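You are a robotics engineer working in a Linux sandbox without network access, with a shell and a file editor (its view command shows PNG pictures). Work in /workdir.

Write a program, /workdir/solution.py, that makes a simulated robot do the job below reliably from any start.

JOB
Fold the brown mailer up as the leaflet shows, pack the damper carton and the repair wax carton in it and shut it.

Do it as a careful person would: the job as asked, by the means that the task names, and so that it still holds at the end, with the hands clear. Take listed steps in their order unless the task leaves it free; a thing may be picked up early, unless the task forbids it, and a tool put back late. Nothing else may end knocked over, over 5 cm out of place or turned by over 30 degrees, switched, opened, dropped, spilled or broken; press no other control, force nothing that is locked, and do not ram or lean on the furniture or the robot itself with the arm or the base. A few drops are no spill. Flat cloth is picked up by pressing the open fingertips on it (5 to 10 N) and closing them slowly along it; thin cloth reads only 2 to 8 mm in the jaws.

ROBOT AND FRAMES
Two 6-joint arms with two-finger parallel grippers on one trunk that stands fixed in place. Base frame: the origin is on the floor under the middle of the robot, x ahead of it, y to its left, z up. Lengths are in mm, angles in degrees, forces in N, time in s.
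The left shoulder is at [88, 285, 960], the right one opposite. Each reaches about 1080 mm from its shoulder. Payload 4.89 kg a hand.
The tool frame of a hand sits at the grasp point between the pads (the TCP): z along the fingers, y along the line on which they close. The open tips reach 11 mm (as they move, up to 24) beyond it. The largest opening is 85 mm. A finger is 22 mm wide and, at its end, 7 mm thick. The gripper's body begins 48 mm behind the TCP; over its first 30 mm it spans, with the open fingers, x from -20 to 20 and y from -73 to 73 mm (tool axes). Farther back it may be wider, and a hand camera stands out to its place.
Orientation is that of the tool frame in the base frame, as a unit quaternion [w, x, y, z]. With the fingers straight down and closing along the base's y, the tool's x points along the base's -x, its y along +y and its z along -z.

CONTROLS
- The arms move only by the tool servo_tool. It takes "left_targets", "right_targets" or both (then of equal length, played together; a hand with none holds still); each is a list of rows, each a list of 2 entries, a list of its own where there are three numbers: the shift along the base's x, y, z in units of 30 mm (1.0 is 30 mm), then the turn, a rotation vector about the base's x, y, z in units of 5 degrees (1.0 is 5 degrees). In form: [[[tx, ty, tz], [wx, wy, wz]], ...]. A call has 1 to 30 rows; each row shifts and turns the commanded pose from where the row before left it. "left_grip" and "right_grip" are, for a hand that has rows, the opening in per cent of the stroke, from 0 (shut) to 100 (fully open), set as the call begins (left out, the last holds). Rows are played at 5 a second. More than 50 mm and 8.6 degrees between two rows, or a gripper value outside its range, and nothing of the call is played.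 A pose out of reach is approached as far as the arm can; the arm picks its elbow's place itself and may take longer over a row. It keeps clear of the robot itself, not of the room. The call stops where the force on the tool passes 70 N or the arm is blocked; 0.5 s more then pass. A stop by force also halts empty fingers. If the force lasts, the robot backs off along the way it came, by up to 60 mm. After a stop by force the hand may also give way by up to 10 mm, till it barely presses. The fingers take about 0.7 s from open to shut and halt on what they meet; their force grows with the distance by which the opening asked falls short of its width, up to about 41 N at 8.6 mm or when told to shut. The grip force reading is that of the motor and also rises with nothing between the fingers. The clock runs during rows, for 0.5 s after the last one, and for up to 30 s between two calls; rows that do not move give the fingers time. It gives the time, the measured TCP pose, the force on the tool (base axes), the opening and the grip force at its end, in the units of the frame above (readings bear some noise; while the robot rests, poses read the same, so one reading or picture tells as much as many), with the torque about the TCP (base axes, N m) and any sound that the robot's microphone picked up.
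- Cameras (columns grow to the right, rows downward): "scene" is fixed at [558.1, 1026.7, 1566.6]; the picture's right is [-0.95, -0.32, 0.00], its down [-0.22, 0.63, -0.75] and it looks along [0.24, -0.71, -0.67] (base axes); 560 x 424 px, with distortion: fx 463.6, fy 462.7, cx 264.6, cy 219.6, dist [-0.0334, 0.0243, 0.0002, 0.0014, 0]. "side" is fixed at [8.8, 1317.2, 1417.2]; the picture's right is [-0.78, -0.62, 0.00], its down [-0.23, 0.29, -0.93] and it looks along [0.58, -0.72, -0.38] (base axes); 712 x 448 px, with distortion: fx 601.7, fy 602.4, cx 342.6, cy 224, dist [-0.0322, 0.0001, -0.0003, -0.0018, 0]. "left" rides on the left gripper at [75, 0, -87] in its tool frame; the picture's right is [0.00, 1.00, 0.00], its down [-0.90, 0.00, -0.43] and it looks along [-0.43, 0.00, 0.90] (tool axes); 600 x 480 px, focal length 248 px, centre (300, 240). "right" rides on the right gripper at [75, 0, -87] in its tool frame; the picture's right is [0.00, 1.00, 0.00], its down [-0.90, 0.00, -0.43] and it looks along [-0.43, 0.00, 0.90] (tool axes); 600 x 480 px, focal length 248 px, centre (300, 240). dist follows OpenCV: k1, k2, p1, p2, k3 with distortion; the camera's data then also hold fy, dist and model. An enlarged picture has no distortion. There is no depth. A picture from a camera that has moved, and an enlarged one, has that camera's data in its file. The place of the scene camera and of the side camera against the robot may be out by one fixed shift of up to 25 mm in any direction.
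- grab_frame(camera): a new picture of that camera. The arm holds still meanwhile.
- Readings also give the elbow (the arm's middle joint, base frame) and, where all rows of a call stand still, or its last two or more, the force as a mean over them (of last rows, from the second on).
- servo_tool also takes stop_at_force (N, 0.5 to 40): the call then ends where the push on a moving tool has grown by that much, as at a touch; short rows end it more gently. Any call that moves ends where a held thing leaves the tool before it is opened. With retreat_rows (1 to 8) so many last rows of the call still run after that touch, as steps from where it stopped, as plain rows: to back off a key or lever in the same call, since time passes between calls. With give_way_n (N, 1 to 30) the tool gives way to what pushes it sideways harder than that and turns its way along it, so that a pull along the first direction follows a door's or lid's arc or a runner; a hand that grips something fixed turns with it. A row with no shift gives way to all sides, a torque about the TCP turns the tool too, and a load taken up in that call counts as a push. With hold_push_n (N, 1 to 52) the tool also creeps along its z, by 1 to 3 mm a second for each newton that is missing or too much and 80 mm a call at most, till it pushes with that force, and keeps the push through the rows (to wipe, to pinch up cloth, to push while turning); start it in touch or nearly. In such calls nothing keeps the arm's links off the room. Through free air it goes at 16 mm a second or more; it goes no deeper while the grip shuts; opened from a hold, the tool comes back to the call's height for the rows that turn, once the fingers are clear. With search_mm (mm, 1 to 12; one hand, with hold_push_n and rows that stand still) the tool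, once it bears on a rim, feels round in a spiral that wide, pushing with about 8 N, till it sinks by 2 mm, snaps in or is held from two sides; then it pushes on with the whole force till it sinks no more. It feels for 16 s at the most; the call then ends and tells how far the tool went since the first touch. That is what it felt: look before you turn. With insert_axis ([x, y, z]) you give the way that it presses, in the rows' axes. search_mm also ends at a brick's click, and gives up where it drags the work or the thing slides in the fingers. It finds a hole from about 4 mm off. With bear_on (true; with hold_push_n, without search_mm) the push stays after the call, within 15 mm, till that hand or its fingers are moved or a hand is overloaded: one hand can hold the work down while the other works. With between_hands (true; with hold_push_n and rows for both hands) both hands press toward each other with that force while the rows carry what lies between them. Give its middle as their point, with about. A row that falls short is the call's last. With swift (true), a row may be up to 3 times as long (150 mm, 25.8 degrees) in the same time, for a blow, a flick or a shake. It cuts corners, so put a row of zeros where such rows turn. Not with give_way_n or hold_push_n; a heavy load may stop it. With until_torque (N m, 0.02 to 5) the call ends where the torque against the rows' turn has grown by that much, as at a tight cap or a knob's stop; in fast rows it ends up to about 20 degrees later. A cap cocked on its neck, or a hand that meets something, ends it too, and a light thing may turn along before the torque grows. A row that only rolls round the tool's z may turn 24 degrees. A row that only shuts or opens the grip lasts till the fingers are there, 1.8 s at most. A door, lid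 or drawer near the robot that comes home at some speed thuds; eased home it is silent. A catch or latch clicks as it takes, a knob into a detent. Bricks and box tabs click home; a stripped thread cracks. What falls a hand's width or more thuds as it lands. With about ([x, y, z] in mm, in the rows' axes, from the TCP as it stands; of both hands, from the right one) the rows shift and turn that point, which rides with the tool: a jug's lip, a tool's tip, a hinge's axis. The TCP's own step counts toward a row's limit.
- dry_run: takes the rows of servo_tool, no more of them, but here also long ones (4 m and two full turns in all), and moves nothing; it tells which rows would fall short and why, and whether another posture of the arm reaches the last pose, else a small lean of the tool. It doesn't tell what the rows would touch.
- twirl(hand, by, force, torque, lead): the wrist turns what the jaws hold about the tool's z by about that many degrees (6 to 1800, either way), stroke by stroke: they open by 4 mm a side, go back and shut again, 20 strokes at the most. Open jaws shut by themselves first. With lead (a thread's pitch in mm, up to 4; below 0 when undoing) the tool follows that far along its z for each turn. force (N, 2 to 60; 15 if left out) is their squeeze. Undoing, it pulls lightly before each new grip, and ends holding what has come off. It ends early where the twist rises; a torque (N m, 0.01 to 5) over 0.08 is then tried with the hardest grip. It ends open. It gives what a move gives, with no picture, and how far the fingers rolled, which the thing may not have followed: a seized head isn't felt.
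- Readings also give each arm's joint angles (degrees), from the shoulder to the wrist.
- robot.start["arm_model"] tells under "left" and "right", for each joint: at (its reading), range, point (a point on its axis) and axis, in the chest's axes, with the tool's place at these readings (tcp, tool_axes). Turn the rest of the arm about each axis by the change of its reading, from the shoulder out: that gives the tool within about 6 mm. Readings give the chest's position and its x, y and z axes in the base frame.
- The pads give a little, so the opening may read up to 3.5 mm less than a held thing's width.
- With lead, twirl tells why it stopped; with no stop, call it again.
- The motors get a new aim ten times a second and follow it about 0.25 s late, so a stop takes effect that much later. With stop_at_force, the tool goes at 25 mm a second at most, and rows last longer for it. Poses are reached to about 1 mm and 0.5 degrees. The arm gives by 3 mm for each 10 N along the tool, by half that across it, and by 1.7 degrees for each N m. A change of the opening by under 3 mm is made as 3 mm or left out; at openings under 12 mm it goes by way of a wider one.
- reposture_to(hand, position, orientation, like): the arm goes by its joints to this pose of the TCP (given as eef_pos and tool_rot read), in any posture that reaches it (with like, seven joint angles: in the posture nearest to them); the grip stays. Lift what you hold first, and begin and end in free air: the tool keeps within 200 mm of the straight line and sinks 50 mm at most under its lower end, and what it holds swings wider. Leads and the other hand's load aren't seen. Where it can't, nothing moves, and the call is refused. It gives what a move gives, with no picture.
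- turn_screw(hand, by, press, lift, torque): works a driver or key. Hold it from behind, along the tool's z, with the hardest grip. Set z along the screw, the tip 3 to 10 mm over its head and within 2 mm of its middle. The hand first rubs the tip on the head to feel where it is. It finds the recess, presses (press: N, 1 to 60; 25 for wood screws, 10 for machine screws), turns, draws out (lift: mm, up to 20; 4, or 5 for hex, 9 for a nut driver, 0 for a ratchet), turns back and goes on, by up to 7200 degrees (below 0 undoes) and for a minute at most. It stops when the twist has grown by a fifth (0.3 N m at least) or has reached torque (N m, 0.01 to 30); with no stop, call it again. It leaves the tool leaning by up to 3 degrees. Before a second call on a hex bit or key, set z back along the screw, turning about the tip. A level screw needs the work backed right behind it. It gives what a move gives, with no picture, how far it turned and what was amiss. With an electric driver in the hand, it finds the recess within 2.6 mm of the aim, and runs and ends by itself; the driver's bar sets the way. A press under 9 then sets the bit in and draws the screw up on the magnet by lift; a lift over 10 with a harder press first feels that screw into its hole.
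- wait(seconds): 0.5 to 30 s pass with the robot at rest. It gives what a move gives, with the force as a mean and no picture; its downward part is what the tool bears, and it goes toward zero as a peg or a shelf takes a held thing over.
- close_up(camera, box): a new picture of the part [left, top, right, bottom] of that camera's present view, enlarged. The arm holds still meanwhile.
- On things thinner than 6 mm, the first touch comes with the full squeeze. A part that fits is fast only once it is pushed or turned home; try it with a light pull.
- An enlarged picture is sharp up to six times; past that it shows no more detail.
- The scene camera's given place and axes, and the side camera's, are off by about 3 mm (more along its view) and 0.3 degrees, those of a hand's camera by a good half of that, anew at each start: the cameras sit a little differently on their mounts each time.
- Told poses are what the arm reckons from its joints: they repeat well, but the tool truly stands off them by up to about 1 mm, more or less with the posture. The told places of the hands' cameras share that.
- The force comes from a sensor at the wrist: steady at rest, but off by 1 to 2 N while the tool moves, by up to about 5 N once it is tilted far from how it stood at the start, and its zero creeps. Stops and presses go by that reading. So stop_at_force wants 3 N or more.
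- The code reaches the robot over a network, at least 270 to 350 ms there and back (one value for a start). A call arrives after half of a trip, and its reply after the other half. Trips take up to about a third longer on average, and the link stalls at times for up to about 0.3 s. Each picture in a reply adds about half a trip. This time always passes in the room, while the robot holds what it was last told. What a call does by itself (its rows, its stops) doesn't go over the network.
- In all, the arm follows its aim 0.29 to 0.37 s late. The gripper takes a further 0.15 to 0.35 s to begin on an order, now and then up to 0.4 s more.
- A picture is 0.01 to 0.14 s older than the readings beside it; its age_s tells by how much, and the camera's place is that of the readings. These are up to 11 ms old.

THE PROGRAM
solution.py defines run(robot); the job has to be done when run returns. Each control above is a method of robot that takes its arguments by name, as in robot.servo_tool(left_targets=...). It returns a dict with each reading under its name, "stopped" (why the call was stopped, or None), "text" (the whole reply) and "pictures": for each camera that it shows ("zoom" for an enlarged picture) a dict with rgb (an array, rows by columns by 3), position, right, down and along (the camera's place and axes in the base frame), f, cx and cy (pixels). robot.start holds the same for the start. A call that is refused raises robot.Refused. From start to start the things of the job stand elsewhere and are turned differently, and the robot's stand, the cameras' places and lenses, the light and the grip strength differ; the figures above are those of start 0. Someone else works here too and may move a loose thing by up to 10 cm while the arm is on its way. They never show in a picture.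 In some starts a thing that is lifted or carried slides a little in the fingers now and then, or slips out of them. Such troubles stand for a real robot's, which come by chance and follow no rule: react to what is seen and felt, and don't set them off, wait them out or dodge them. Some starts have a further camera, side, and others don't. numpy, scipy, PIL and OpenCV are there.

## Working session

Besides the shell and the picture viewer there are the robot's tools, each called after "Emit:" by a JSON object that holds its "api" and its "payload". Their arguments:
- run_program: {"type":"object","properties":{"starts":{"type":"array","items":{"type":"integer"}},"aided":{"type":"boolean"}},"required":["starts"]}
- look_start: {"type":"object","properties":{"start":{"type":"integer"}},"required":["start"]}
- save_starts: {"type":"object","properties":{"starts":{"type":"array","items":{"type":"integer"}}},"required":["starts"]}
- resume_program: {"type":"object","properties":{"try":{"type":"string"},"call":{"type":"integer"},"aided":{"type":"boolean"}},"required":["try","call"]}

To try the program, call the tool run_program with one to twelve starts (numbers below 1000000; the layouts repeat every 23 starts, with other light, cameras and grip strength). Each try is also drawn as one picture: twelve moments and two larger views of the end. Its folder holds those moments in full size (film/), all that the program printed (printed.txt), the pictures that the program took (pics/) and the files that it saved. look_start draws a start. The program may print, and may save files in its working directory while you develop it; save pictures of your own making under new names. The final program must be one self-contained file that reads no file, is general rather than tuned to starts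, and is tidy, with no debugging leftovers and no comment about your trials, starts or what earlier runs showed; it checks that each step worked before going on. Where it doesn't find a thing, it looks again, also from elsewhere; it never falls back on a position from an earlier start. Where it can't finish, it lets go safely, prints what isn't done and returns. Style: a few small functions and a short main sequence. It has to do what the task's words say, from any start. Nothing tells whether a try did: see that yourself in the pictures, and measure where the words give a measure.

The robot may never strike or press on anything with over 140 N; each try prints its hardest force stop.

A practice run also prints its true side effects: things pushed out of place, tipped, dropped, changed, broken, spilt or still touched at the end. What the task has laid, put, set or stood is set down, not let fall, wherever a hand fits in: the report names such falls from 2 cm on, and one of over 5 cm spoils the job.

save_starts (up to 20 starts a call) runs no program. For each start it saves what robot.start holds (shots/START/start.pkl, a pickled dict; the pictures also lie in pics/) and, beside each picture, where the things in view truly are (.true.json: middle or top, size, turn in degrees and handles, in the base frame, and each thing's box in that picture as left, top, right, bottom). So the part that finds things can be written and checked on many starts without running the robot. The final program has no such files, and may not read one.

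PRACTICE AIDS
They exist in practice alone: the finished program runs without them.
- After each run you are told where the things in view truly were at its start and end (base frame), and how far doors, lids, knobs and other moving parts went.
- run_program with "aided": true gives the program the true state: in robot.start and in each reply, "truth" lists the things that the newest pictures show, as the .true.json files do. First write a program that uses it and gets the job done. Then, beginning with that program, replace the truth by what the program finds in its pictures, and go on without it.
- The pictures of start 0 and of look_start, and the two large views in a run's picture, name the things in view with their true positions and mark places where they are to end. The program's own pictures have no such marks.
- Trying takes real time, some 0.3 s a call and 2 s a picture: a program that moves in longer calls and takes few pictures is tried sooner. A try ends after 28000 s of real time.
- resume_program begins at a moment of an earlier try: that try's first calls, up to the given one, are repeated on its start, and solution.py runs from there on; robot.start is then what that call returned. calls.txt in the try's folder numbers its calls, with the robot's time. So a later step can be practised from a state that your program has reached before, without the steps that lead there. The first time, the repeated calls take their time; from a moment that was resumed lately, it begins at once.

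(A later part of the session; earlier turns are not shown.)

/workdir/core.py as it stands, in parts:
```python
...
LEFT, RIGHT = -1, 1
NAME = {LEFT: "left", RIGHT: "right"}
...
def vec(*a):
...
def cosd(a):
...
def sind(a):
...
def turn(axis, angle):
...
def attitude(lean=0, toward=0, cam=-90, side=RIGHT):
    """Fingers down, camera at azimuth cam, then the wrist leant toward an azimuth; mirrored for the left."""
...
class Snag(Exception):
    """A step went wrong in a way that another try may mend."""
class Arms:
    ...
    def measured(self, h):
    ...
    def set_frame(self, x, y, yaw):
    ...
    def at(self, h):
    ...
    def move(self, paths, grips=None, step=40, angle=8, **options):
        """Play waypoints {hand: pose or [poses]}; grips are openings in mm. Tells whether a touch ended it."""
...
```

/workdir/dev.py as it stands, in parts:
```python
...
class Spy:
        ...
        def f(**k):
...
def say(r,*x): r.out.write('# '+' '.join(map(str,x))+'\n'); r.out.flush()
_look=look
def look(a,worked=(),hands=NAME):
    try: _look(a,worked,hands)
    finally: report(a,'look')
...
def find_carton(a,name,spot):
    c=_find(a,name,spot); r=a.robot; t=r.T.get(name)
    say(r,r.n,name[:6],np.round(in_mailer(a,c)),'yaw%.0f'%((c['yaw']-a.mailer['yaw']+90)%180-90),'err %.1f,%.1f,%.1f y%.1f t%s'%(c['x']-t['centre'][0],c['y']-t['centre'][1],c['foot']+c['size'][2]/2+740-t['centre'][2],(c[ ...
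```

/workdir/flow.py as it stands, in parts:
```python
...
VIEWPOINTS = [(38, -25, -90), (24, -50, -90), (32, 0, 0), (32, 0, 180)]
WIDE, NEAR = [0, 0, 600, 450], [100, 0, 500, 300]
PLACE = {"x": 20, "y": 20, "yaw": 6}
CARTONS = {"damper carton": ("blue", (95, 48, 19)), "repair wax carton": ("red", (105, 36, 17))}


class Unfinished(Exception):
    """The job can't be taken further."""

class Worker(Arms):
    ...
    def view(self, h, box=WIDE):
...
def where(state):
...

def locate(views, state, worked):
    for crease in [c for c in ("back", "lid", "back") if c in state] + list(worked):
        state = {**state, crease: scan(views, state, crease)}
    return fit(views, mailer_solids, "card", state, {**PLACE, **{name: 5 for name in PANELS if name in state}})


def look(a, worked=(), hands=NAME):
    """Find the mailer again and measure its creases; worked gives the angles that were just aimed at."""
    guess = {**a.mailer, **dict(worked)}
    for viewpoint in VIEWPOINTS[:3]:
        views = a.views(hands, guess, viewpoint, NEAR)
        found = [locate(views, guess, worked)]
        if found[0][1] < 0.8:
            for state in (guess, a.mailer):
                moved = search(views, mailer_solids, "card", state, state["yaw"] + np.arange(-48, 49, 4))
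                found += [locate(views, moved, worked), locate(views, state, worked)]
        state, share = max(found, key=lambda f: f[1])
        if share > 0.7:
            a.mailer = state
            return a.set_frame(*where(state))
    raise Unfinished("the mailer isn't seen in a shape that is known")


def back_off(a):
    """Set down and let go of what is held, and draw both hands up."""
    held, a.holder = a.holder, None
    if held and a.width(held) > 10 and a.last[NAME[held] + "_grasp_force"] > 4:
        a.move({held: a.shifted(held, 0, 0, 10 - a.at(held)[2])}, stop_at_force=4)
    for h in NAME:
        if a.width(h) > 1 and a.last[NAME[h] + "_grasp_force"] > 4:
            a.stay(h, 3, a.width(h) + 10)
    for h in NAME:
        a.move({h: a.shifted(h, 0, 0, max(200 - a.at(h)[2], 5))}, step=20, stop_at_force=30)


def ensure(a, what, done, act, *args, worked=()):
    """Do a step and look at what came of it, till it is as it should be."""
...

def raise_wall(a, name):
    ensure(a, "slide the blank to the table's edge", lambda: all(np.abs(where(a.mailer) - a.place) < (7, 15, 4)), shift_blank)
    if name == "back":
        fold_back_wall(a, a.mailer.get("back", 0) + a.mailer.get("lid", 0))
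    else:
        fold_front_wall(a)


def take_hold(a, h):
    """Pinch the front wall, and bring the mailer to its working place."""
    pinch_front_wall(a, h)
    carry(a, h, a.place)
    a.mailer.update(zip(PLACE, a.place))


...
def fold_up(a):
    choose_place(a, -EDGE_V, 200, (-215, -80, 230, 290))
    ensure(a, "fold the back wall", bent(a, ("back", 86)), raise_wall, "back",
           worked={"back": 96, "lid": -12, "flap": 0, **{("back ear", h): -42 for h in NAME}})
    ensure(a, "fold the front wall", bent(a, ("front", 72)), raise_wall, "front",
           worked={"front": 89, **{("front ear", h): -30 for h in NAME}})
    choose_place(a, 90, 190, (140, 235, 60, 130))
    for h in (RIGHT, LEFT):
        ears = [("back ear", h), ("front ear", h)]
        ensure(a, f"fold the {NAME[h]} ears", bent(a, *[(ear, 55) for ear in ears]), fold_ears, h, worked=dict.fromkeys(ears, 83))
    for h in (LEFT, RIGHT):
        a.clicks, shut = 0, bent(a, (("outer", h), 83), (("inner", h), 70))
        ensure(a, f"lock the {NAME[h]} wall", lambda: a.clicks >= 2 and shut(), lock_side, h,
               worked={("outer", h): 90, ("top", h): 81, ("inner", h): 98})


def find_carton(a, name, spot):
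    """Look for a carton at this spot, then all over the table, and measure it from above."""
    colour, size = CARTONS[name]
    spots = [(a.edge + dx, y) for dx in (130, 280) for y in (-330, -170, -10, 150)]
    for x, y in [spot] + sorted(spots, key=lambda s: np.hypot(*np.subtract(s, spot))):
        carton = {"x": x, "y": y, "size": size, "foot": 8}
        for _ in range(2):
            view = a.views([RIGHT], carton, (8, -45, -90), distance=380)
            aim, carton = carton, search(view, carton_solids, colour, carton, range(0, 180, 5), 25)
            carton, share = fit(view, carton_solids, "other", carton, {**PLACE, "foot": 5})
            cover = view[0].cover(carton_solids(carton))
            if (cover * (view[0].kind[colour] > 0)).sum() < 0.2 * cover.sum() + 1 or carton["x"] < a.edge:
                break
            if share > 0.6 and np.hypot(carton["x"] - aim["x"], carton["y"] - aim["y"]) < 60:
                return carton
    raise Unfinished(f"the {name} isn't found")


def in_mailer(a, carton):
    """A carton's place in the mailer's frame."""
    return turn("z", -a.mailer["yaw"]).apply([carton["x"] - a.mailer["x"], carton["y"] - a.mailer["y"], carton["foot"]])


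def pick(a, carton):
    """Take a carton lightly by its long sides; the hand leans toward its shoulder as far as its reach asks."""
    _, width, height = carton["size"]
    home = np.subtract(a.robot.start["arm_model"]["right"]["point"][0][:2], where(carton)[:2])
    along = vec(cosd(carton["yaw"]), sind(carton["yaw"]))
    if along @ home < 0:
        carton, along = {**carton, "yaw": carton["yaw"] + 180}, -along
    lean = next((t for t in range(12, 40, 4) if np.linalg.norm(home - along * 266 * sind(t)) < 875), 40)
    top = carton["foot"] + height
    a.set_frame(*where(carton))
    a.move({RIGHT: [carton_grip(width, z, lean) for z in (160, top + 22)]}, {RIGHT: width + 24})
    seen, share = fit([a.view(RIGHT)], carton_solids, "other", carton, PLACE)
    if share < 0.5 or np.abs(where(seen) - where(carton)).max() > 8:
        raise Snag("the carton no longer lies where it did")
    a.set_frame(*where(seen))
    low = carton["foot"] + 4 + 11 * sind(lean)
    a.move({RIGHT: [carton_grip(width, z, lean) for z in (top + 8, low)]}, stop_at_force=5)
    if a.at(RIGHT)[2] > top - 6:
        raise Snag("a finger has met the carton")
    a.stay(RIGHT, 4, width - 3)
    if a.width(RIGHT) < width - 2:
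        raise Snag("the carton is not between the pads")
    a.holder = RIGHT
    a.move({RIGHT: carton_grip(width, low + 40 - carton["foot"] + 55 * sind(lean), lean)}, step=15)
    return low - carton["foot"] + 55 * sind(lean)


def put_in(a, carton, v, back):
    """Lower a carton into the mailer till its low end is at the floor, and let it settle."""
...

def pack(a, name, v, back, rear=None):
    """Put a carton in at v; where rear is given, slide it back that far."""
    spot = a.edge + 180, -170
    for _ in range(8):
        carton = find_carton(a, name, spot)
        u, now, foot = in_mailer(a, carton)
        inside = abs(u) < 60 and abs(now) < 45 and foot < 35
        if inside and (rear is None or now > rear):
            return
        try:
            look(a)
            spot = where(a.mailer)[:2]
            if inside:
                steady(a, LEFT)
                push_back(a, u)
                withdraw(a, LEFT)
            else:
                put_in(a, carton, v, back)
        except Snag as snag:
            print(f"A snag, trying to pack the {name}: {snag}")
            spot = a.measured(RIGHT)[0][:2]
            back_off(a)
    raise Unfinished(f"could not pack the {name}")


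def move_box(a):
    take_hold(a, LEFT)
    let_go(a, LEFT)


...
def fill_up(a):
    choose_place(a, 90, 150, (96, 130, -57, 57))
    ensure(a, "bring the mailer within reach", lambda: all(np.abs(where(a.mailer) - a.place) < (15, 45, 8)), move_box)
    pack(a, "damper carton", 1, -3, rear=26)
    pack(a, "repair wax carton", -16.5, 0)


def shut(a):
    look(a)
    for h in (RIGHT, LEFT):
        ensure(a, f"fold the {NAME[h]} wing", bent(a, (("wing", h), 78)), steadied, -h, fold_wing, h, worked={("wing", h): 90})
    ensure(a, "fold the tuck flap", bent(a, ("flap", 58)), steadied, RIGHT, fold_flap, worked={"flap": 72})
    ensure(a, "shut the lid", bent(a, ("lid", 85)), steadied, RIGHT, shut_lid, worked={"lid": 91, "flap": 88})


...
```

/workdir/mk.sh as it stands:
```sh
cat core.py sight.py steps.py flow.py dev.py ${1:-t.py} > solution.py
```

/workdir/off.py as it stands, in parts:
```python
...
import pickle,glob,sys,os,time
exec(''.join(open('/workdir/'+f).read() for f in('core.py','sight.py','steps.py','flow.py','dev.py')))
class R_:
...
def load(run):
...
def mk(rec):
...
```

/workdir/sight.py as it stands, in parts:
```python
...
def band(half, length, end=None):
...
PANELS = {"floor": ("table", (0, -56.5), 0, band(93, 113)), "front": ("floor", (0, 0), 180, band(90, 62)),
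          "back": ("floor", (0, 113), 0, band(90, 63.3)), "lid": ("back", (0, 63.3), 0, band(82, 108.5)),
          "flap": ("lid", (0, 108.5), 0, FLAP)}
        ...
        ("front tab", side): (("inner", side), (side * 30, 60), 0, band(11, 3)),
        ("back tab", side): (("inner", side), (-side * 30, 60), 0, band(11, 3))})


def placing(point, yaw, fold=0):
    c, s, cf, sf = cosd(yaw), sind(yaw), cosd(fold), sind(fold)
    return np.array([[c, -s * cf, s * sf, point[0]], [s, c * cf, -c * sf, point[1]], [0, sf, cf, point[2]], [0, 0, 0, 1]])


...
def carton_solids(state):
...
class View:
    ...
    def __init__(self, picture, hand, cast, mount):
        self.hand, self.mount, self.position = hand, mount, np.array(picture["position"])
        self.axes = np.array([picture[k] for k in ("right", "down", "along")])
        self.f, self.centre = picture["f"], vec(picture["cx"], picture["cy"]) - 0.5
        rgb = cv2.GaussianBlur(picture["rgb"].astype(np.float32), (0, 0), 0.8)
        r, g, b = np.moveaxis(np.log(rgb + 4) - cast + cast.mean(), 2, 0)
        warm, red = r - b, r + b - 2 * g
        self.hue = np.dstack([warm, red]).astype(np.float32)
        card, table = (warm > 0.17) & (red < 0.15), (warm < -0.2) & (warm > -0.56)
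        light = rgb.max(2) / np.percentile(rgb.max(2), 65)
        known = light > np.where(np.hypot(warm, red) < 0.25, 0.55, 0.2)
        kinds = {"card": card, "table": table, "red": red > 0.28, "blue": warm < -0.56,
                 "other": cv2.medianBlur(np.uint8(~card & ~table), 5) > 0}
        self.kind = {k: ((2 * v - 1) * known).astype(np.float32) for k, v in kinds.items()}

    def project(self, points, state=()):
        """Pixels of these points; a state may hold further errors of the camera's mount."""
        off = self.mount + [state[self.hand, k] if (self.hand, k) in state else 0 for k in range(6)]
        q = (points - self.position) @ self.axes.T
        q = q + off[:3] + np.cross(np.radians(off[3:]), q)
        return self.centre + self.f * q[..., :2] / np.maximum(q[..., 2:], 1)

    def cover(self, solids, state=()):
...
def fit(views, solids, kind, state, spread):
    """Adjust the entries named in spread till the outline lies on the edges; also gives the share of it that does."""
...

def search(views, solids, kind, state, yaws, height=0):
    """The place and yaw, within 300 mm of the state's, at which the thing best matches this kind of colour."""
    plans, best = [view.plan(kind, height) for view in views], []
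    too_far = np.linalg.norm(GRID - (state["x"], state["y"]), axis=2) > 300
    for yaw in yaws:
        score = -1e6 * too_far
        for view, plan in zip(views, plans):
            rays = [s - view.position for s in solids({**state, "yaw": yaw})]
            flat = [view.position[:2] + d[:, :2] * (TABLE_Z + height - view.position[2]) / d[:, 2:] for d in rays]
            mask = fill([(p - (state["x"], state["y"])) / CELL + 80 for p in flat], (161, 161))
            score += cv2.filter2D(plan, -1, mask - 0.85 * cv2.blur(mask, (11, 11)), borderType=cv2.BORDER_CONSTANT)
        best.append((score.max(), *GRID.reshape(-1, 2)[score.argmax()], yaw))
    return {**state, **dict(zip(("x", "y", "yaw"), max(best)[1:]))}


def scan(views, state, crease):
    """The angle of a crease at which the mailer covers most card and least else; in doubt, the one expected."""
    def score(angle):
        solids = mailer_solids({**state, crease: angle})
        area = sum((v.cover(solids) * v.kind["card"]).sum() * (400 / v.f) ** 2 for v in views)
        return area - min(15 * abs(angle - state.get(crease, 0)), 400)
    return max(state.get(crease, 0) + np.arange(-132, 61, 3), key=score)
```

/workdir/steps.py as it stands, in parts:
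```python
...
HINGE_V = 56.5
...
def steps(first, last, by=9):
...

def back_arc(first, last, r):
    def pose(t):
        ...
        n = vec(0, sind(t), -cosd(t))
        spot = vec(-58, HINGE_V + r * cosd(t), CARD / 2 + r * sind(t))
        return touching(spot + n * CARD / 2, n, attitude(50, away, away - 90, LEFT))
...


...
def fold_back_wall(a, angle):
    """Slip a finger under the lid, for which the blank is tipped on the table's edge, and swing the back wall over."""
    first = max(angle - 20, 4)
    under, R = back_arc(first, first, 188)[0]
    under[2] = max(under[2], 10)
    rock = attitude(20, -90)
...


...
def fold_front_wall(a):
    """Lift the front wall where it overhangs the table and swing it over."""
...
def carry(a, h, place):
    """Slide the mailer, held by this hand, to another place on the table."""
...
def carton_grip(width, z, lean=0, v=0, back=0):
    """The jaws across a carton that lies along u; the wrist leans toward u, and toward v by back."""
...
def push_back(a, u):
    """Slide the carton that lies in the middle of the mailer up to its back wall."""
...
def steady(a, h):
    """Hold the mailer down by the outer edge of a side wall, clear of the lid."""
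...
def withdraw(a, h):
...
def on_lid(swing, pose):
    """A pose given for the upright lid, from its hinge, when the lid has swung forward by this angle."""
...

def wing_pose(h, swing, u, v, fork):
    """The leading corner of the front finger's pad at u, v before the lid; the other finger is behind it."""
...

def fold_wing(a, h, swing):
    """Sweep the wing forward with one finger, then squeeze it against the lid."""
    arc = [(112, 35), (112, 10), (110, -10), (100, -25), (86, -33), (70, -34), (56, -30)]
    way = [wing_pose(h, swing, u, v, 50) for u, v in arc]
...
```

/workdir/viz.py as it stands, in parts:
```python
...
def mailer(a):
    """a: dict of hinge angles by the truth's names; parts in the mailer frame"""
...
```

View /workdir/m.png

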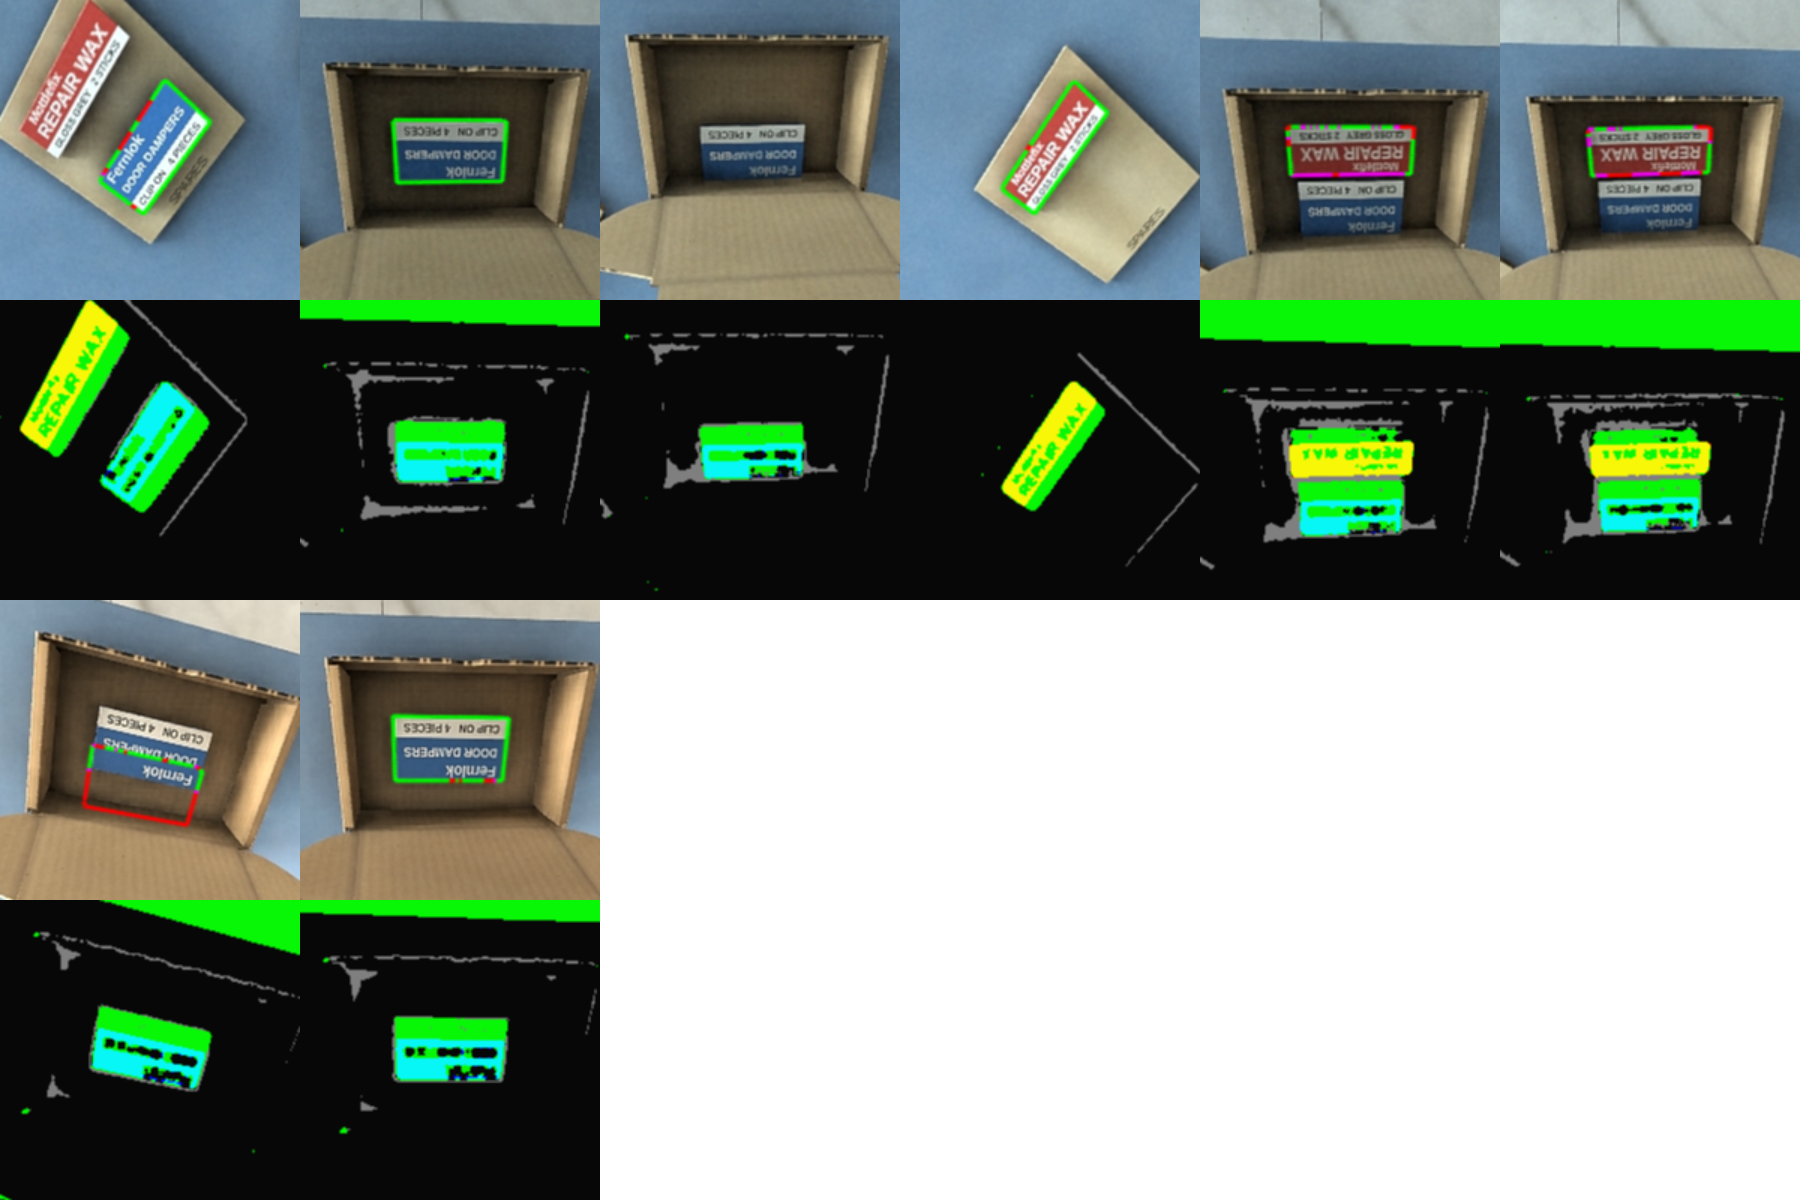

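```bash
cd /workdir; python3 - <<'E'
s=open('sight.py').read()
old=s[s.index('        kinds = {"card": card'):s.index('    def project')]
new='''        inks = {k: cv2.morphologyEx(cv2.medianBlur(np.uint8(v & known), 3), cv2.MORPH_CLOSE, np.ones((9, 9)))
                for k, v in (("red", red > 0.28), ("blue", warm < -0.56))}
        other = cv2.medianBlur(np.uint8(~card & ~table), 5) | inks["red"] | inks["blue"]
        self.kind = {k: np.float32(np.where(v, 1, -1) * known) for k, v in (("card", card), ("table", table), ("other", other))}
        self.kind.update({k: self.kind["other"] + 2 * ink for k, ink in inks.items()})

'''
s=s.replace(old,new)
s=s.replace('''def search(views, solids, kind, state, yaws, height=0):
    """The place and yaw, within 300 mm of the state's, at which the thing best matches this kind of colour."""''','''def search(views, solids, kind, state, yaws, height=0, within=300):
    """The place and yaw, within so far of the state's place, at which the thing best matches this kind of colour."""''').replace('axis=2) > 300','axis=2) > within')
s=s.replace('np.arange(-132, 61, 3)','np.arange(-132, 25, 3)')
s+='''

def spot_carton(views, name, x, y, within):
    """The carton, if the views show it within so far of x, y."""
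    ink, size = CARTONS[name]
    carton = search(views, carton_solids, ink, {"x": x, "y": y, "size": size, "foot": 8}, range(0, 180, 5), 24, within)
    carton, share = fit(views, carton_solids, "other", carton, {**PLACE, "foot": 8})
    inked = np.concatenate([v.kind[ink][v.cover(carton_solids(carton)) > 0] > 1.5 for v in views])
    print(name,round(share,2),round(inked.mean(),2),end=' ')
    return carton if share > 0.3 and inked.sum() > 0.3 * len(inked) + 100 else None
'''
s=s.replace('''def placing(''','''CARTONS = {"damper carton": ("blue", (95, 48, 19)), "repair wax carton": ("red", (105, 36, 17))}
PLACE = {"x": 20, "y": 20, "yaw": 6}


def placing(''',1).replace('''band(11, 3))})


CARTONS''','''band(11, 3))})
CARTONS''')
open('sight.py','w').write(s)
s=open('flow.py').read()
s=s.replace('''PLACE = {"x": 20, "y": 20, "yaw": 6}
CARTONS = {"damper carton": ("blue", (95, 48, 19)), "repair wax carton": ("red", (105, 36, 17))}
''','')
open('flow.py','w').write(s)
E
cat > /tmp/a.py <<'E'
exec(open('/workdir/off.py').read())
def show(c,T): print('none' if c is None else (np.round([c['x']-T['centre'][0],c['y']-T['centre'][1],c['foot']+c['size'][2]/2+740-T['centre'][2],(c['yaw']-T['yaw']+90)%180-90],1)))
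for run,lo,hi in (('044_start7',204,260),('044_start11',184,330)):
    REC,L=load(run); inlook={i for l in L for i in l['views']}
    for l in L:
        r=REC[l['views'][-1]]
        if lo<=r['n']<=hi and r['n'] in (211,226,244,218,234,276,328):
            V=[mk(REC[i]) for i in l['views']]; m=l['out'][0]
            for name in CARTONS: print('look',r['n'],end=' '); show(spot_carton(V,name,m['x'],m['y'],50),r['T'][name])
    for i,r in enumerate(REC):
        if lo<=r['n']<=hi and i not in inlook and r['n'] in (206,208,213,241,246,186,191,231,236,244,258,201,256,237):
            v=mk(r)
            for name in CARTONS:
                T=r['T'][name]
                if np.hypot(*(v.position[:2]-T['centre'][:2]))<200: print('top',r['n'],round(v.position[2]),end=' '); show(spot_carton([v],name,*v.position[:2],300),T)
E
python3 /tmp/a.py 2>&1 | grep -v Warn
```

```text
look 211 damper carton 0.0 0.0 none
look 211 repair wax carton 0.0 0.0 none
look 226 damper carton 0.92 0.47 [ 0.6 -0.6  1.   0.8]
look 226 repair wax carton 0.28 0.0 none
look 244 damper carton 0.8 0.41 [0.3 0.6 1.4 0.3]
look 244 repair wax carton 0.29 0.0 none
top 206 1116 damper carton 0.94 0.69 [ 0.9  3.  -5.9  0.4]
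top 206 1116 repair wax carton 0.94 0.73 [ 0.8  2.3 -7.5  0.3]
top 208 1117 damper carton 0.77 0.66 [ 1.2  2.1 -6.4  0.4]
top 208 1117 repair wax carton 0.92 0.69 [ 1.1  1.  -6.1  0.2]
top 213 877 damper carton 0.94 0.61 [ 2.   0.4 -3.2  0.4]
top 213 877 repair wax carton 0.94 0.68 [ 1.3  0.3 -2.   0. ]
top 237 1118 damper carton 0.91 0.43 [-2.2 -0.4 10.2  0. ]
top 241 1117 repair wax carton 0.94 0.7 [ 1.2  1.9 -5.3  0.1]
top 246 878 repair wax carton 0.95 0.7 [ 1.6  0.9 -2.4  0.2]
top 256 1117 damper carton 0.55 0.44 [-2.3 -0.1  7.1  0.1]
top 256 1117 repair wax carton 0.61 0.65 [-0.3 -1.1  5.2  0.3]
top 258 1116 damper carton 0.7 0.43 [-3.8 -0.2  7.   1.3]
top 258 1116 repair wax carton 0.55 0.64 [-0.4 -0.8  4.7  0.2]
look 218 damper carton 0.83 0.48 [-1.5 -0.7  0.6 -0.1]
look 218 repair wax carton 0.13 0.0 none
look 234 damper carton 0.65 0.43 [-0.9 -1.   1.7 -0.4]
look 234 repair wax carton 0.33 0.0 none
look 276 damper carton 0.87 0.45 [-0.8 -1.2  0.8 -0.3]
look 276 repair wax carton 0.39 0.58 [-1.   0.4  2.3 -1.3]
look 328 damper carton 0.71 0.43 [-1.3 -1.   1.3 -0. ]
look 328 repair wax carton 0.69 0.56 [-1.3 -1.1  3.3 -0.5]
top 186 1114 damper carton 0.94 0.62 [-1.3  1.5 -6.3  0.2]
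top 186 1114 repair wax carton 0.66 0.58 [ 0.4 -0.7  3.   0.3]
top 191 875 damper carton 0.95 0.65 [-0.4  0.3 -3.2  0.3]
top 191 875 repair wax carton 0.87 0.7 [ 1.7 -0.1 -4.3 -0. ]
top 201 1098 damper carton 0.95 0.55 [-1.8 -1.2  3.5  0.2]
top 213 1117 repair wax carton 0.35 0.87 [-0.7  1.7  2.5 -0.6]
top 231 1116 repair wax carton 0.67 0.77 [ 0.1 -0.8  3.7  0.4]
top 236 884 repair wax carton 0.95 0.71 [ 0.  -0.2 -2.9  0.3]
top 244 1116 repair wax carton 0.63 0.87 [ 0.1  1.5 -1.3  1.7]
top 246 1117 repair wax carton 0.84 0.64 [-0.5  1.  -0.9  0.1]
top 258 1117 repair wax carton 0.83 0.64 [-0.9  1.3 -2.  -0.1]
```

```bash
cd /workdir; python3 - <<'E'
s=open('sight.py').read()
s=s.replace("    print(name,round(share,2),round(inked.mean(),2),end=' ')\n","")
s=s.replace("share > 0.3 and inked.sum() > 0.3 * len(inked) + 100","share > 0.25 and inked.sum() > 0.25 * len(inked) + 100")
open('sight.py','w').write(s)

s=open('steps.py').read()
s=s.replace('def back_arc(first, last, r):','def back_arc(first, last, r, u=-48):').replace('vec(-58, HINGE_V + r * cosd(t)','vec(u, HINGE_V + r * cosd(t)')
s=s.replace('under, R = back_arc(first, first, 188)[0]','under, R = back_arc(first, first, 188, -58)[0]')
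s=s.replace('''def wing_pose(''','''def twist_wing(a, h, swing):
    """Pinch the wing and twist it forward, which breaks its crease in while the lid stays where it is."""
    def pose(t, out=0):
        spin = turn("z", -h * t)
        return on_lid(swing, (vec(h * 82, 0, 52 + out) + spin.apply([h * (26 + out), 0, 0]), spin * attitude(45, 0, 0, h)))
    a.move({h: [pose(0, 80), pose(0, 40), pose(0)]}, {h: 45})
    a.move({h: [pose(0)] * 3}, {h: 0})
    a.move({h: [pose(t) for t in steps(0, 85)] + [pose(85)] * 8 + [pose(45)]}, angle=6)
    a.move({h: [pose(45)] * 2}, {h: 30})
    a.move({h: [pose(45, 45), pose(0, 70)]})


def wing_pose(''')
s=s.replace('''    """Sweep the wing forward with one finger, then squeeze it against the lid."""
''','''    """Sweep the wing on with one finger, then squeeze it against the lid."""
    twist_wing(a, h, swing)
''')
open('steps.py','w').write(s)

s=open('flow.py').read()
old=s[s.index('def locate('):s.index('def back_off')]
new='''def locate(views, state, worked):
    """Fit the mailer's place, and the angles of the back wall, the lid and the creases just worked."""
    creases = [c for c in ("back", "lid", "back") if c in state] + list(worked)
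    for crease in creases:
        state = {**state, crease: scan(views, state, crease)}
    fitted, share = fit(views, mailer_solids, "card", state, {**PLACE, **{name: 5 for name in PANELS if name in state}})
    return {**state, **{k: fitted[k] for k in (*PLACE, *creases)}}, share


def look(a, worked=()):
    """Find the mailer again; worked gives the angles that were just aimed at. Gives the views."""
    guess = {**a.mailer, **dict(worked)}
    for viewpoint in VIEWPOINTS[:3]:
        views = a.views(NAME, guess, viewpoint, NEAR)
        found = [locate(views, guess, worked)]
        if found[0][1] < 0.8:
            for state in (guess, a.mailer):
                moved = search(views, mailer_solids, "card", state, state["yaw"] + np.arange(-48, 49, 4))
                found += [locate(views, moved, worked), locate(views, state, worked)]
        state, share = max(found, key=lambda f: f[1])
        if share > 0.7:
            a.mailer = state
            a.set_frame(*where(state))
            return views
    raise Unfinished("the mailer isn't seen in a shape that is known")


'''
s=s.replace(old,new)
old=s[s.index('def raise_wall'):s.index('def take_hold')]
new='''def in_place(a, *leeway):
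    return lambda: all(np.abs(where(a.mailer) - a.place) < leeway)


def raise_back_wall(a):
    ensure(a, "slide the blank to the table's edge", in_place(a, 7, 15, 4), shift_blank)
    fold_back_wall(a, a.mailer.get("back", 0) + a.mailer.get("lid", 0))


def raise_front_wall(a):
    ensure(a, "slide the blank to the table's edge", in_place(a, 22, 60, 14), shift_blank)
    fold_front_wall(a)


'''
s=s.replace(old,new)
s=s.replace('raise_wall, "back",','raise_back_wall,').replace('raise_wall, "front",','raise_front_wall,')
s=s.replace('''    carry(a, h, a.place)
    a.mailer.update(zip(PLACE, a.place))''','''    carry(a, h, a.place)
    a.mailer.update(zip(PLACE, a.place), front=88)''')
s=s.replace('lambda: all(np.abs(where(a.mailer) - a.place) < (15, 45, 8))','in_place(a, 15, 45, 8)')
old=s[s.index('def find_carton'):s.index('def pick')]
new='''def find_carton(a, name, spot):
    """Look for a carton at this spot, then all over the table, and measure it from above."""
    spots = [(a.edge + dx, y) for dx in (130, 280) for y in (-330, -170, -10, 150)]
    for x, y in [spot] + sorted(spots, key=lambda s: np.hypot(*np.subtract(s, spot))):
        carton = {"x": x, "y": y}
        for _ in range(2):
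            aim, carton = carton, spot_carton(a.views([RIGHT], carton, (14, -45, -90), distance=380), name, x, y, 300)
            if not carton or carton["x"] < a.edge:
                break
            if np.hypot(carton["x"] - aim["x"], carton["y"] - aim["y"]) < 80:
                return carton
    raise Unfinished(f"the {name} isn't found")


def packed(a, name):
    """Look into the mailer. If the carton lies in it, gives its corners in the mailer's frame."""
    carton = spot_carton(look(a), name, *where(a.mailer)[:2], 60)
    if carton and carton["foot"] < 35:
        corners = a.axes.inv().apply(carton_solids(carton)[0] - a.origin)
        return corners if np.all(np.abs(corners[:, :2]) < (95, 65)) else None


'''
s=s.replace(old,new)
s=s.replace('range(12, 40, 4)','range(16, 40, 4)')
s=s.replace('''    top = carton["foot"] + height
    a.set_frame(*where(carton))
    a.move({RIGHT: [carton_grip(width, z, lean) for z in (160, top + 22)]}, {RIGHT: width + 24})
    seen, share = fit([a.view(RIGHT)], carton_solids, "other", carton, PLACE)
    if share < 0.5 or np.abs(where(seen) - where(carton)).max() > 8:
        raise Snag("the carton no longer lies where it did")
    a.set_frame(*where(seen))
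    low = carton["foot"] + 4 + 11 * sind(lean)
''','''    a.set_frame(*where(carton))
    a.move({RIGHT: [carton_grip(width, z, lean) for z in (160, 58)]}, {RIGHT: width + 24})
    seen, share = fit([a.view(RIGHT)], carton_solids, "other", carton, {**PLACE, "foot": 8})
    if share < 0.5 or np.abs(where(seen) - where(carton)).max() > 10:
        raise Snag("the carton no longer lies where it did")
    a.set_frame(*where(seen))
    foot = max(seen["foot"] + 2, 0)
    top, low = foot + height, foot + 3 + 11 * sind(lean)
''')
s=s.replace('''    a.move({RIGHT: carton_grip(width, low + 40 - carton["foot"] + 55 * sind(lean), lean)}, step=15)
    return low - carton["foot"] + 55 * sind(lean)''','''    hang = low - foot + 55 * sind(lean)
    a.move({RIGHT: carton_grip(width, 40 + hang, lean)}, step=15)
    return hang''')
old=s[s.index('def pack(a'):s.index('def move_box')]
new='''def pack(a, name, v, back, front):
    """Put a carton in at v, and slide it back if need be till no part of it lies before front."""
    spot = a.edge + 180, -170
    for _ in range(9):
        corners = packed(a, name)
        if corners is not None and corners[:, 1].min() > front:
            return
        try:
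            if corners is None:
                put_in(a, find_carton(a, name, spot), v, back)
            else:
                steady(a, LEFT)
                push_back(a, corners[:, 0].mean())
                withdraw(a, LEFT)
        except Snag as snag:
            print(f"A snag, trying to pack the {name}: {snag}")
            spot = a.measured(RIGHT)[0][:2]
            back_off(a)
    raise Unfinished(f"could not pack the {name}")


'''
s=s.replace(old,new)
s=s.replace('pack(a, "damper carton", 1, -3, rear=26)','pack(a, "damper carton", 1, -3, 1)').replace('-16.5, 0)','-16.5, 0, -49)')
s=s.replace('''def shut(a):
    look(a)
''','''def shut(a):
''').replace('("lid", 85)','("lid", 79)')
open('flow.py','w').write(s)

s=open('dev.py').read()
s=s.replace('''def look(a,worked=(),hands=NAME):
    try: _look(a,worked,hands)''','''def look(a,worked=()):
    try: return _look(a,worked)''')
s=s.replace('''np.round(in_mailer(a,c)),'yaw%.0f'%((c['yaw']-a.mailer['yaw']+90)%180-90),''','np.round(where(c)),')
s+='''_packed=packed
def packed(a,name):
    c=_packed(a,name); say(a.robot,'packed',name[:6],None if c is None else (np.round(c.min(0)),np.round(c.max(0)))); return c
'''
open('dev.py','w').write(s)
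E
sh mk.sh; python3 -c "import solution"; cat > sum.sh <<'E'
# brief digest of a run: sum.sh 045
for d in runs/$1*; do echo "== $d"; cat $d/printed.txt; grep -c . $d/trace.txt; grep '^#' $d/trace.txt | awk '$3=="look"{q=substr($6,2)+0; split($5,e,","); if(q>0.8 && e[1]^2<4 && e[2]^2<6 && e[3]^2<1) next} {print}' | cut -c1-170; grep '!' $d/trace.txt | grep -v "withdraw\|left the tool\|click, click" | cut -c1-230; done
E
chmod +x sum.sh
```

```text
(no output)
```

Emit:
{"api": "run_program", "payload": {"starts": [17,22,19], "aided": true}}

```text
start 17: the program ran to its end; ended at 824 s after 338 calls; force stops 0; side effects: none; picture: runs/045_start17/film.png
truly, at the start (base frame, mm): brown mailer middle [780.0, 240.0, 741.0], turned -107.0 degrees; damper carton middle [890.0, -60.0, 761.0], turned -112.0 degrees; brown mailer inside top [784.0, 238.0, 743.0], turned -107.0 degrees; repair wax carton middle [964.0, -90.0, 760.0], turned -112.0 degrees; brown mailer left front ear middle [730.0, 375.0, 741.0], turned to -0.0 degrees (shut 90.0, open 0.0); brown mailer front wall middle [696.0, 265.0, 741.0], turned to 0.0 degrees (shut 90.0, open 0.0); brown mailer left wall top middle [826.0, 393.0, 741.0], turned to 0.0 degrees (shut 90.0, open 0.0); brown mailer left outer wall middle [816.0, 359.0, 741.0], turned to -0.0 degrees (shut 90.0, open 0.0); brown mailer left inner wall middle [836.0, 425.0, 741.0], turned to 0.0 degrees (shut 90.0, open 0.0); brown mailer right front ear middle [664.0, 154.0, 741.0], turned to -0.0 degrees (shut 90.0, open 0.0); brown mailer left back ear middle [896.0, 325.0, 741.0], turned to 0.0 degrees (shut 90.0, open 0.0); brown mailer back wall middle [865.0, 214.0, 741.0], turned to -0.0 degrees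 (shut 90.0, open 0.0); brown mailer right outer wall middle [744.0, 120.0, 741.0], turned to -0.0 degrees (shut 90.0, open 0.0); brown mailer right wall top middle [734.0, 87.0, 741.0], turned to 0.0 degrees (shut 90.0, open 0.0); brown mailer left lid wing middle [978.0, 290.0, 741.0], turned to 0.0 degrees (shut 90.0, open 0.0)
truly, at the end (base frame, mm): brown mailer middle [721.0, 150.0, 741.0], turned -89.0 degrees; damper carton middle [752.0, 149.0, 752.0], turned -89.0 degrees; brown mailer inside top [725.0, 150.0, 743.0], turned -89.0 degrees; repair wax carton middle [703.0, 145.0, 751.0], turned -89.0 degrees; brown mailer right wall top middle [722.0, 60.0, 805.0], turned to 80.9 degrees (shut 90.0, open 0.0); brown mailer left wall top middle [720.0, 240.0, 805.0], turned to 81.1 degrees (shut 90.0, open 0.0); brown mailer right lid wing middle [723.0, 69.0, 779.0], turned to 92.1 degrees (shut 90.0, open 0.0); brown mailer left lid wing middle [721.0, 232.0, 779.0], turned to 90.7 degrees (shut 90.0, open 0.0); brown mailer right outer wall middle [722.0, 57.0, 773.0], turned to 89.6 degrees (shut 90.0, open 0.0); brown mailer left outer wall middle [720.0, 244.0, 773.0], turned to 89.6 degrees (shut 90.0, open 0.0); brown mailer right inner wall middle [722.0, 64.0, 775.0], turned to 98.4 degrees (shut 90.0, open 0.0); brown mailer right front ear middle [690.0, 60.0, 772.0], turned to 89.5 degrees (shut 90.0, open 0.0); brown mailer left inner wall middle [720.0, 237.0, 775.0], turned to 98.1 degrees (shut 90.0, open 0.0); brown mailer left front ear middle [688.0, 240.0, 772.0], turned to 89.5 degrees (shut 90.0, open 0.0); brown mailer left back ear middle [751.0, 241.0, 771.0], turned to 89.5 degrees (shut 90.0, open 0.0); brown mailer right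 back ear middle [753.0, 60.0, 771.0], turned to 89.5 degrees (shut 90.0, open 0.0)
truly, parts that move: brown mailer left front ear turns from 90 (shut) to 0 (open) degrees: -0 at the start, -47.8 to 115.5 on the way, 89.5 at the end; brown mailer front wall turns from 90 (shut) to 0 (open) degrees: 0 at the start, -3.5 to 152.3 on the way, 89.3 at the end; brown mailer left wall top turns from 90 (shut) to 0 (open) degrees: 0 at the start, 0 to 99 on the way, 81.1 at the end; brown mailer left outer wall turns from 90 (shut) to 0 (open) degrees: -0 at the start, -0 to 90.2 on the way, 89.6 at the end; brown mailer left inner wall turns from 90 (shut) to 0 (open) degrees: 0 at the start, 0 to 106.1 on the way, 98.1 at the end; brown mailer right front ear turns from 90 (shut) to 0 (open) degrees: -0 at the start, -47.8 to 119.5 on the way, 89.5 at the end; brown mailer left back ear turns from 90 (shut) to 0 (open) degrees: 0 at the start, -71.9 to 111.9 on the way, 89.5 at the end; brown mailer back wall turns from 90 (shut) to 0 (open) degrees: -0 at the start, -0.6 to 160.7 on the way, 91.1 at the end

start 22: the program ran to its end; ended at 721 s after 310 calls; force stops 0; side effects: none; picture: runs/045_start22/film.png
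truly, at the start (base frame, mm): brown mailer middle [765.0, 313.0, 741.0], turned -118.0 degrees; damper carton middle [776.0, -101.0, 761.0], turned 3.0 degrees; brown mailer inside top [769.0, 312.0, 743.0], turned -118.0 degrees; repair wax carton middle [771.0, -21.0, 760.0], turned 3.0 degrees; spares board middle [774.0, -69.0, 746.0], turned 3.0 degrees; brown mailer right inner wall middle [675.0, 141.0, 741.0], turned to 0.0 degrees (shut 90.0, open 0.0); brown mailer right front ear middle [635.0, 251.0, 741.0], turned to -0.0 degrees (shut 90.0, open 0.0); brown mailer front wall middle [687.0, 354.0, 741.0], turned to 0.0 degrees (shut 90.0, open 0.0); brown mailer right wall top middle [691.0, 172.0, 741.0], turned to 0.0 degrees (shut 90.0, open 0.0); brown mailer left front ear middle [741.0, 455.0, 741.0], turned to -0.0 degrees (shut 90.0, open 0.0); brown mailer right outer wall middle [707.0, 203.0, 741.0], turned to -0.0 degrees (shut 90.0, open 0.0); brown mailer right back ear middle [789.0, 171.0, 741.0], turned to 0.0 degrees (shut 90.0, open 0.0); brown mailer right lid wing middle [871.0, 139.0, 741.0], turned to 0.0 degrees (shut 90.0, open 0.0); brown mailer left outer wall middle [823.0, 424.0, 741.0], turned to -0.0 degrees (shut 90.0, open 0.0); brown mailer left wall top middle [839.0, 455.0, 741.0], turned to 0.0 degrees (shut 90.0, open 0.0)
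truly, at the end (base frame, mm): brown mailer middle [664.0, 218.0, 741.0], turned -103.0 degrees; damper carton middle [691.0, 197.0, 752.0], turned 78.0 degrees; brown mailer inside top [668.0, 217.0, 743.0], turned -103.0 degrees; repair wax carton middle [648.0, 179.0, 783.0], turned 100.0 degrees; brown mailer tuck flap middle [750.0, 198.0, 939.0], turned to 0.4 degrees (shut 90.0, open 0.0); brown mailer lid middle [732.0, 202.0, 858.0], turned to -13.2 degrees (shut 90.0, open 0.0); brown mailer right lid wing middle [708.0, 100.0, 858.0], turned to 0.3 degrees (shut 90.0, open 0.0); brown mailer right wall top middle [644.0, 130.0, 805.0], turned to 80.8 degrees (shut 90.0, open 0.0); brown mailer left lid wing middle [755.0, 305.0, 858.0], turned to 0.0 degrees (shut 90.0, open 0.0); brown mailer right inner wall middle [645.0, 133.0, 775.0], turned to 98.4 degrees (shut 90.0, open 0.0); brown mailer front wall middle [609.0, 230.0, 773.0], turned to 89.4 degrees (shut 90.0, open 0.0); brown mailer right outer wall middle [644.0, 126.0, 773.0], turned to 89.6 degrees (shut 90.0, open 0.0); brown mailer right front ear middle [613.0, 137.0, 772.0], turned to 89.5 degrees (shut 90.0, open 0.0); brown mailer left wall top middle [684.0, 306.0, 805.0], turned to 80.8 degrees (shut 90.0, open 0.0); brown mailer right back ear middle [675.0, 123.0, 772.0], turned to 89.5 degrees (shut 90.0, open 0.0); brown mailer back wall middle [719.0, 205.0, 773.0], turned to 90.0 degrees (shut 90.0, open 0.0)
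truly, parts that move: brown mailer right inner wall turns from 90 (shut) to 0 (open) degrees: 0 at the start, 0 to 106.5 on the way, 98.4 at the end; brown mailer right front ear turns from 90 (shut) to 0 (open) degrees: -0 at the start, -29.5 to 115.1 on the way, 89.5 at the end; brown mailer front wall turns from 90 (shut) to 0 (open) degrees: 0 at the start, -3.2 to 147.6 on the way, 89.4 at the end; brown mailer right wall top turns from 90 (shut) to 0 (open) degrees: 0 at the start, 0 to 99.3 on the way, 80.8 at the end; brown mailer left front ear turns from 90 (shut) to 0 (open) degrees: -0 at the start, -29.5 to 113.4 on the way, 89.5 at the end; brown mailer right outer wall turns from 90 (shut) to 0 (open) degrees: -0 at the start, -1.2 to 90.3 on the way, 89.6 at the end; brown mailer right back ear turns from 90 (shut) to 0 (open) degrees: 0 at the start, -78.6 to 112.9 on the way, 89.5 at the end; brown mailer right lid wing turns from 90 (shut) to 0 (open) degrees: 0 at the start, 0 to 0.3 on the way, 0.3 at the end
A snag, trying to pack the repair wax carton: the carton doesn't go in
A snag, trying to pack the repair wax carton: the carton no longer lies where it did
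A snag, trying to pack the repair wax carton: the carton no longer lies where it did
A snag, trying to pack the repair wax carton: the carton no longer lies where it did
A snag, trying to pack the repair wax carton: the carton no longer lies where it did
A snag, trying to pack the repair wax carton: the carton no longer lies where it did
A snag, trying to pack the repair wax carton: the carton no longer lies where it did
A snag, trying to pack the repair wax carton: the carton no longer lies where it did
A snag, trying to pack the repair wax carton: the carton no longer lies where it did
The mailer is not folded, packed and shut: could not pack the repair wax carton

start 19: the program ran to its end; ended at 702 s after 288 calls; force stops 0; side effects: none; picture: runs/045_start19/film.png
truly, at the start (base frame, mm): brown mailer middle [776.0, 98.0, 741.0], turned -117.0 degrees; damper carton middle [947.0, -240.0, 761.0], turned 82.0 degrees; brown mailer inside top [780.0, 96.0, 743.0], turned -117.0 degrees; repair wax carton middle [868.0, -229.0, 760.0], turned 82.0 degrees; brown mailer front wall middle [698.0, 138.0, 741.0], turned to 0.0 degrees (shut 90.0, open 0.0); brown mailer right front ear middle [647.0, 35.0, 741.0], turned to -0.0 degrees (shut 90.0, open 0.0); brown mailer right inner wall middle [689.0, -75.0, 741.0], turned to 0.0 degrees (shut 90.0, open 0.0); brown mailer left front ear middle [751.0, 240.0, 741.0], turned to -0.0 degrees (shut 90.0, open 0.0); brown mailer right wall top middle [704.0, -45.0, 741.0], turned to 0.0 degrees (shut 90.0, open 0.0); brown mailer right outer wall middle [720.0, -13.0, 741.0], turned to -0.0 degrees (shut 90.0, open 0.0); brown mailer right back ear middle [802.0, -44.0, 741.0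], turned to 0.0 degrees (shut 90.0, open 0.0); spares board middle [915.0, -236.0, 746.0], turned 82.0 degrees; brown mailer left outer wall middle [833.0, 210.0, 741.0], turned to -0.0 degrees (shut 90.0, open 0.0); brown mailer left wall top middle [848.0, 241.0, 741.0], turned to 0.0 degrees (shut 90.0, open 0.0); brown mailer right lid wing middle [885.0, -75.0, 741.0], turned to 0.0 degrees (shut 90.0, open 0.0); brown mailer back wall middle [855.0, 58.0, 741.0], turned to -0.0 degrees (shut 90.0, open 0.0)
truly, at the end (base frame, mm): brown mailer middle [719.0, 191.0, 741.0], turned -91.0 degrees; damper carton middle [749.0, 183.0, 752.0], turned 89.0 degrees; brown mailer inside top [723.0, 191.0, 743.0], turned -91.0 degrees; repair wax carton middle [702.0, 190.0, 751.0], turned 89.0 degrees; brown mailer right wall top middle [718.0, 101.0, 805.0], turned to 81.2 degrees (shut 90.0, open 0.0); brown mailer left wall top middle [720.0, 281.0, 805.0], turned to 82.4 degrees (shut 90.0, open 0.0); brown mailer right lid wing middle [719.0, 109.0, 779.0], turned to 91.5 degrees (shut 90.0, open 0.0); brown mailer right outer wall middle [718.0, 97.0, 773.0], turned to 89.6 degrees (shut 90.0, open 0.0); brown mailer left lid wing middle [721.0, 272.0, 779.0], turned to 92.3 degrees (shut 90.0, open 0.0); brown mailer left outer wall middle [720.0, 284.0, 773.0], turned to 89.6 degrees (shut 90.0, open 0.0); brown mailer right inner wall middle [718.0, 104.0, 775.0], turned to 98.1 degrees (shut 90.0, open 0.0); brown mailer right front ear middle [686.0, 101.0, 772.0], turned to 89.5 degrees (shut 90.0, open 0.0); brown mailer left front ear middle [688.0, 281.0, 772.0], turned to 89.5 degrees (shut 90.0, open 0.0); brown mailer left inner wall middle [720.0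, 277.0, 774.0], turned to 96.9 degrees (shut 90.0, open 0.0); brown mailer right back ear middle [749.0, 100.0, 771.0], turned to 89.5 degrees (shut 90.0, open 0.0); brown mailer left back ear middle [751.0, 281.0, 771.0], turned to 89.5 degrees (shut 90.0, open 0.0)
truly, parts that move: brown mailer front wall turns from 90 (shut) to 0 (open) degrees: 0 at the start, -3 to 147.8 on the way, 89.3 at the end; brown mailer right front ear turns from 90 (shut) to 0 (open) degrees: -0 at the start, -30.3 to 117.1 on the way, 89.5 at the end; brown mailer right inner wall turns from 90 (shut) to 0 (open) degrees: 0 at the start, 0 to 105.9 on the way, 98.1 at the end; brown mailer left front ear turns from 90 (shut) to 0 (open) degrees: -0 at the start, -30.3 to 115.9 on the way, 89.5 at the end; brown mailer right wall top turns from 90 (shut) to 0 (open) degrees: 0 at the start, 0 to 99.4 on the way, 81.2 at the end; brown mailer right outer wall turns from 90 (shut) to 0 (open) degrees: -0 at the start, -0 to 90.4 on the way, 89.6 at the end; brown mailer right back ear turns from 90 (shut) to 0 (open) degrees: 0 at the start, -78.2 to 114.4 on the way, 89.5 at the end; brown mailer left outer wall turns from 90 (shut) to 0 (open) degrees: -0 at the start, -0 to 90.1 on the way, 89.6 at the end
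```

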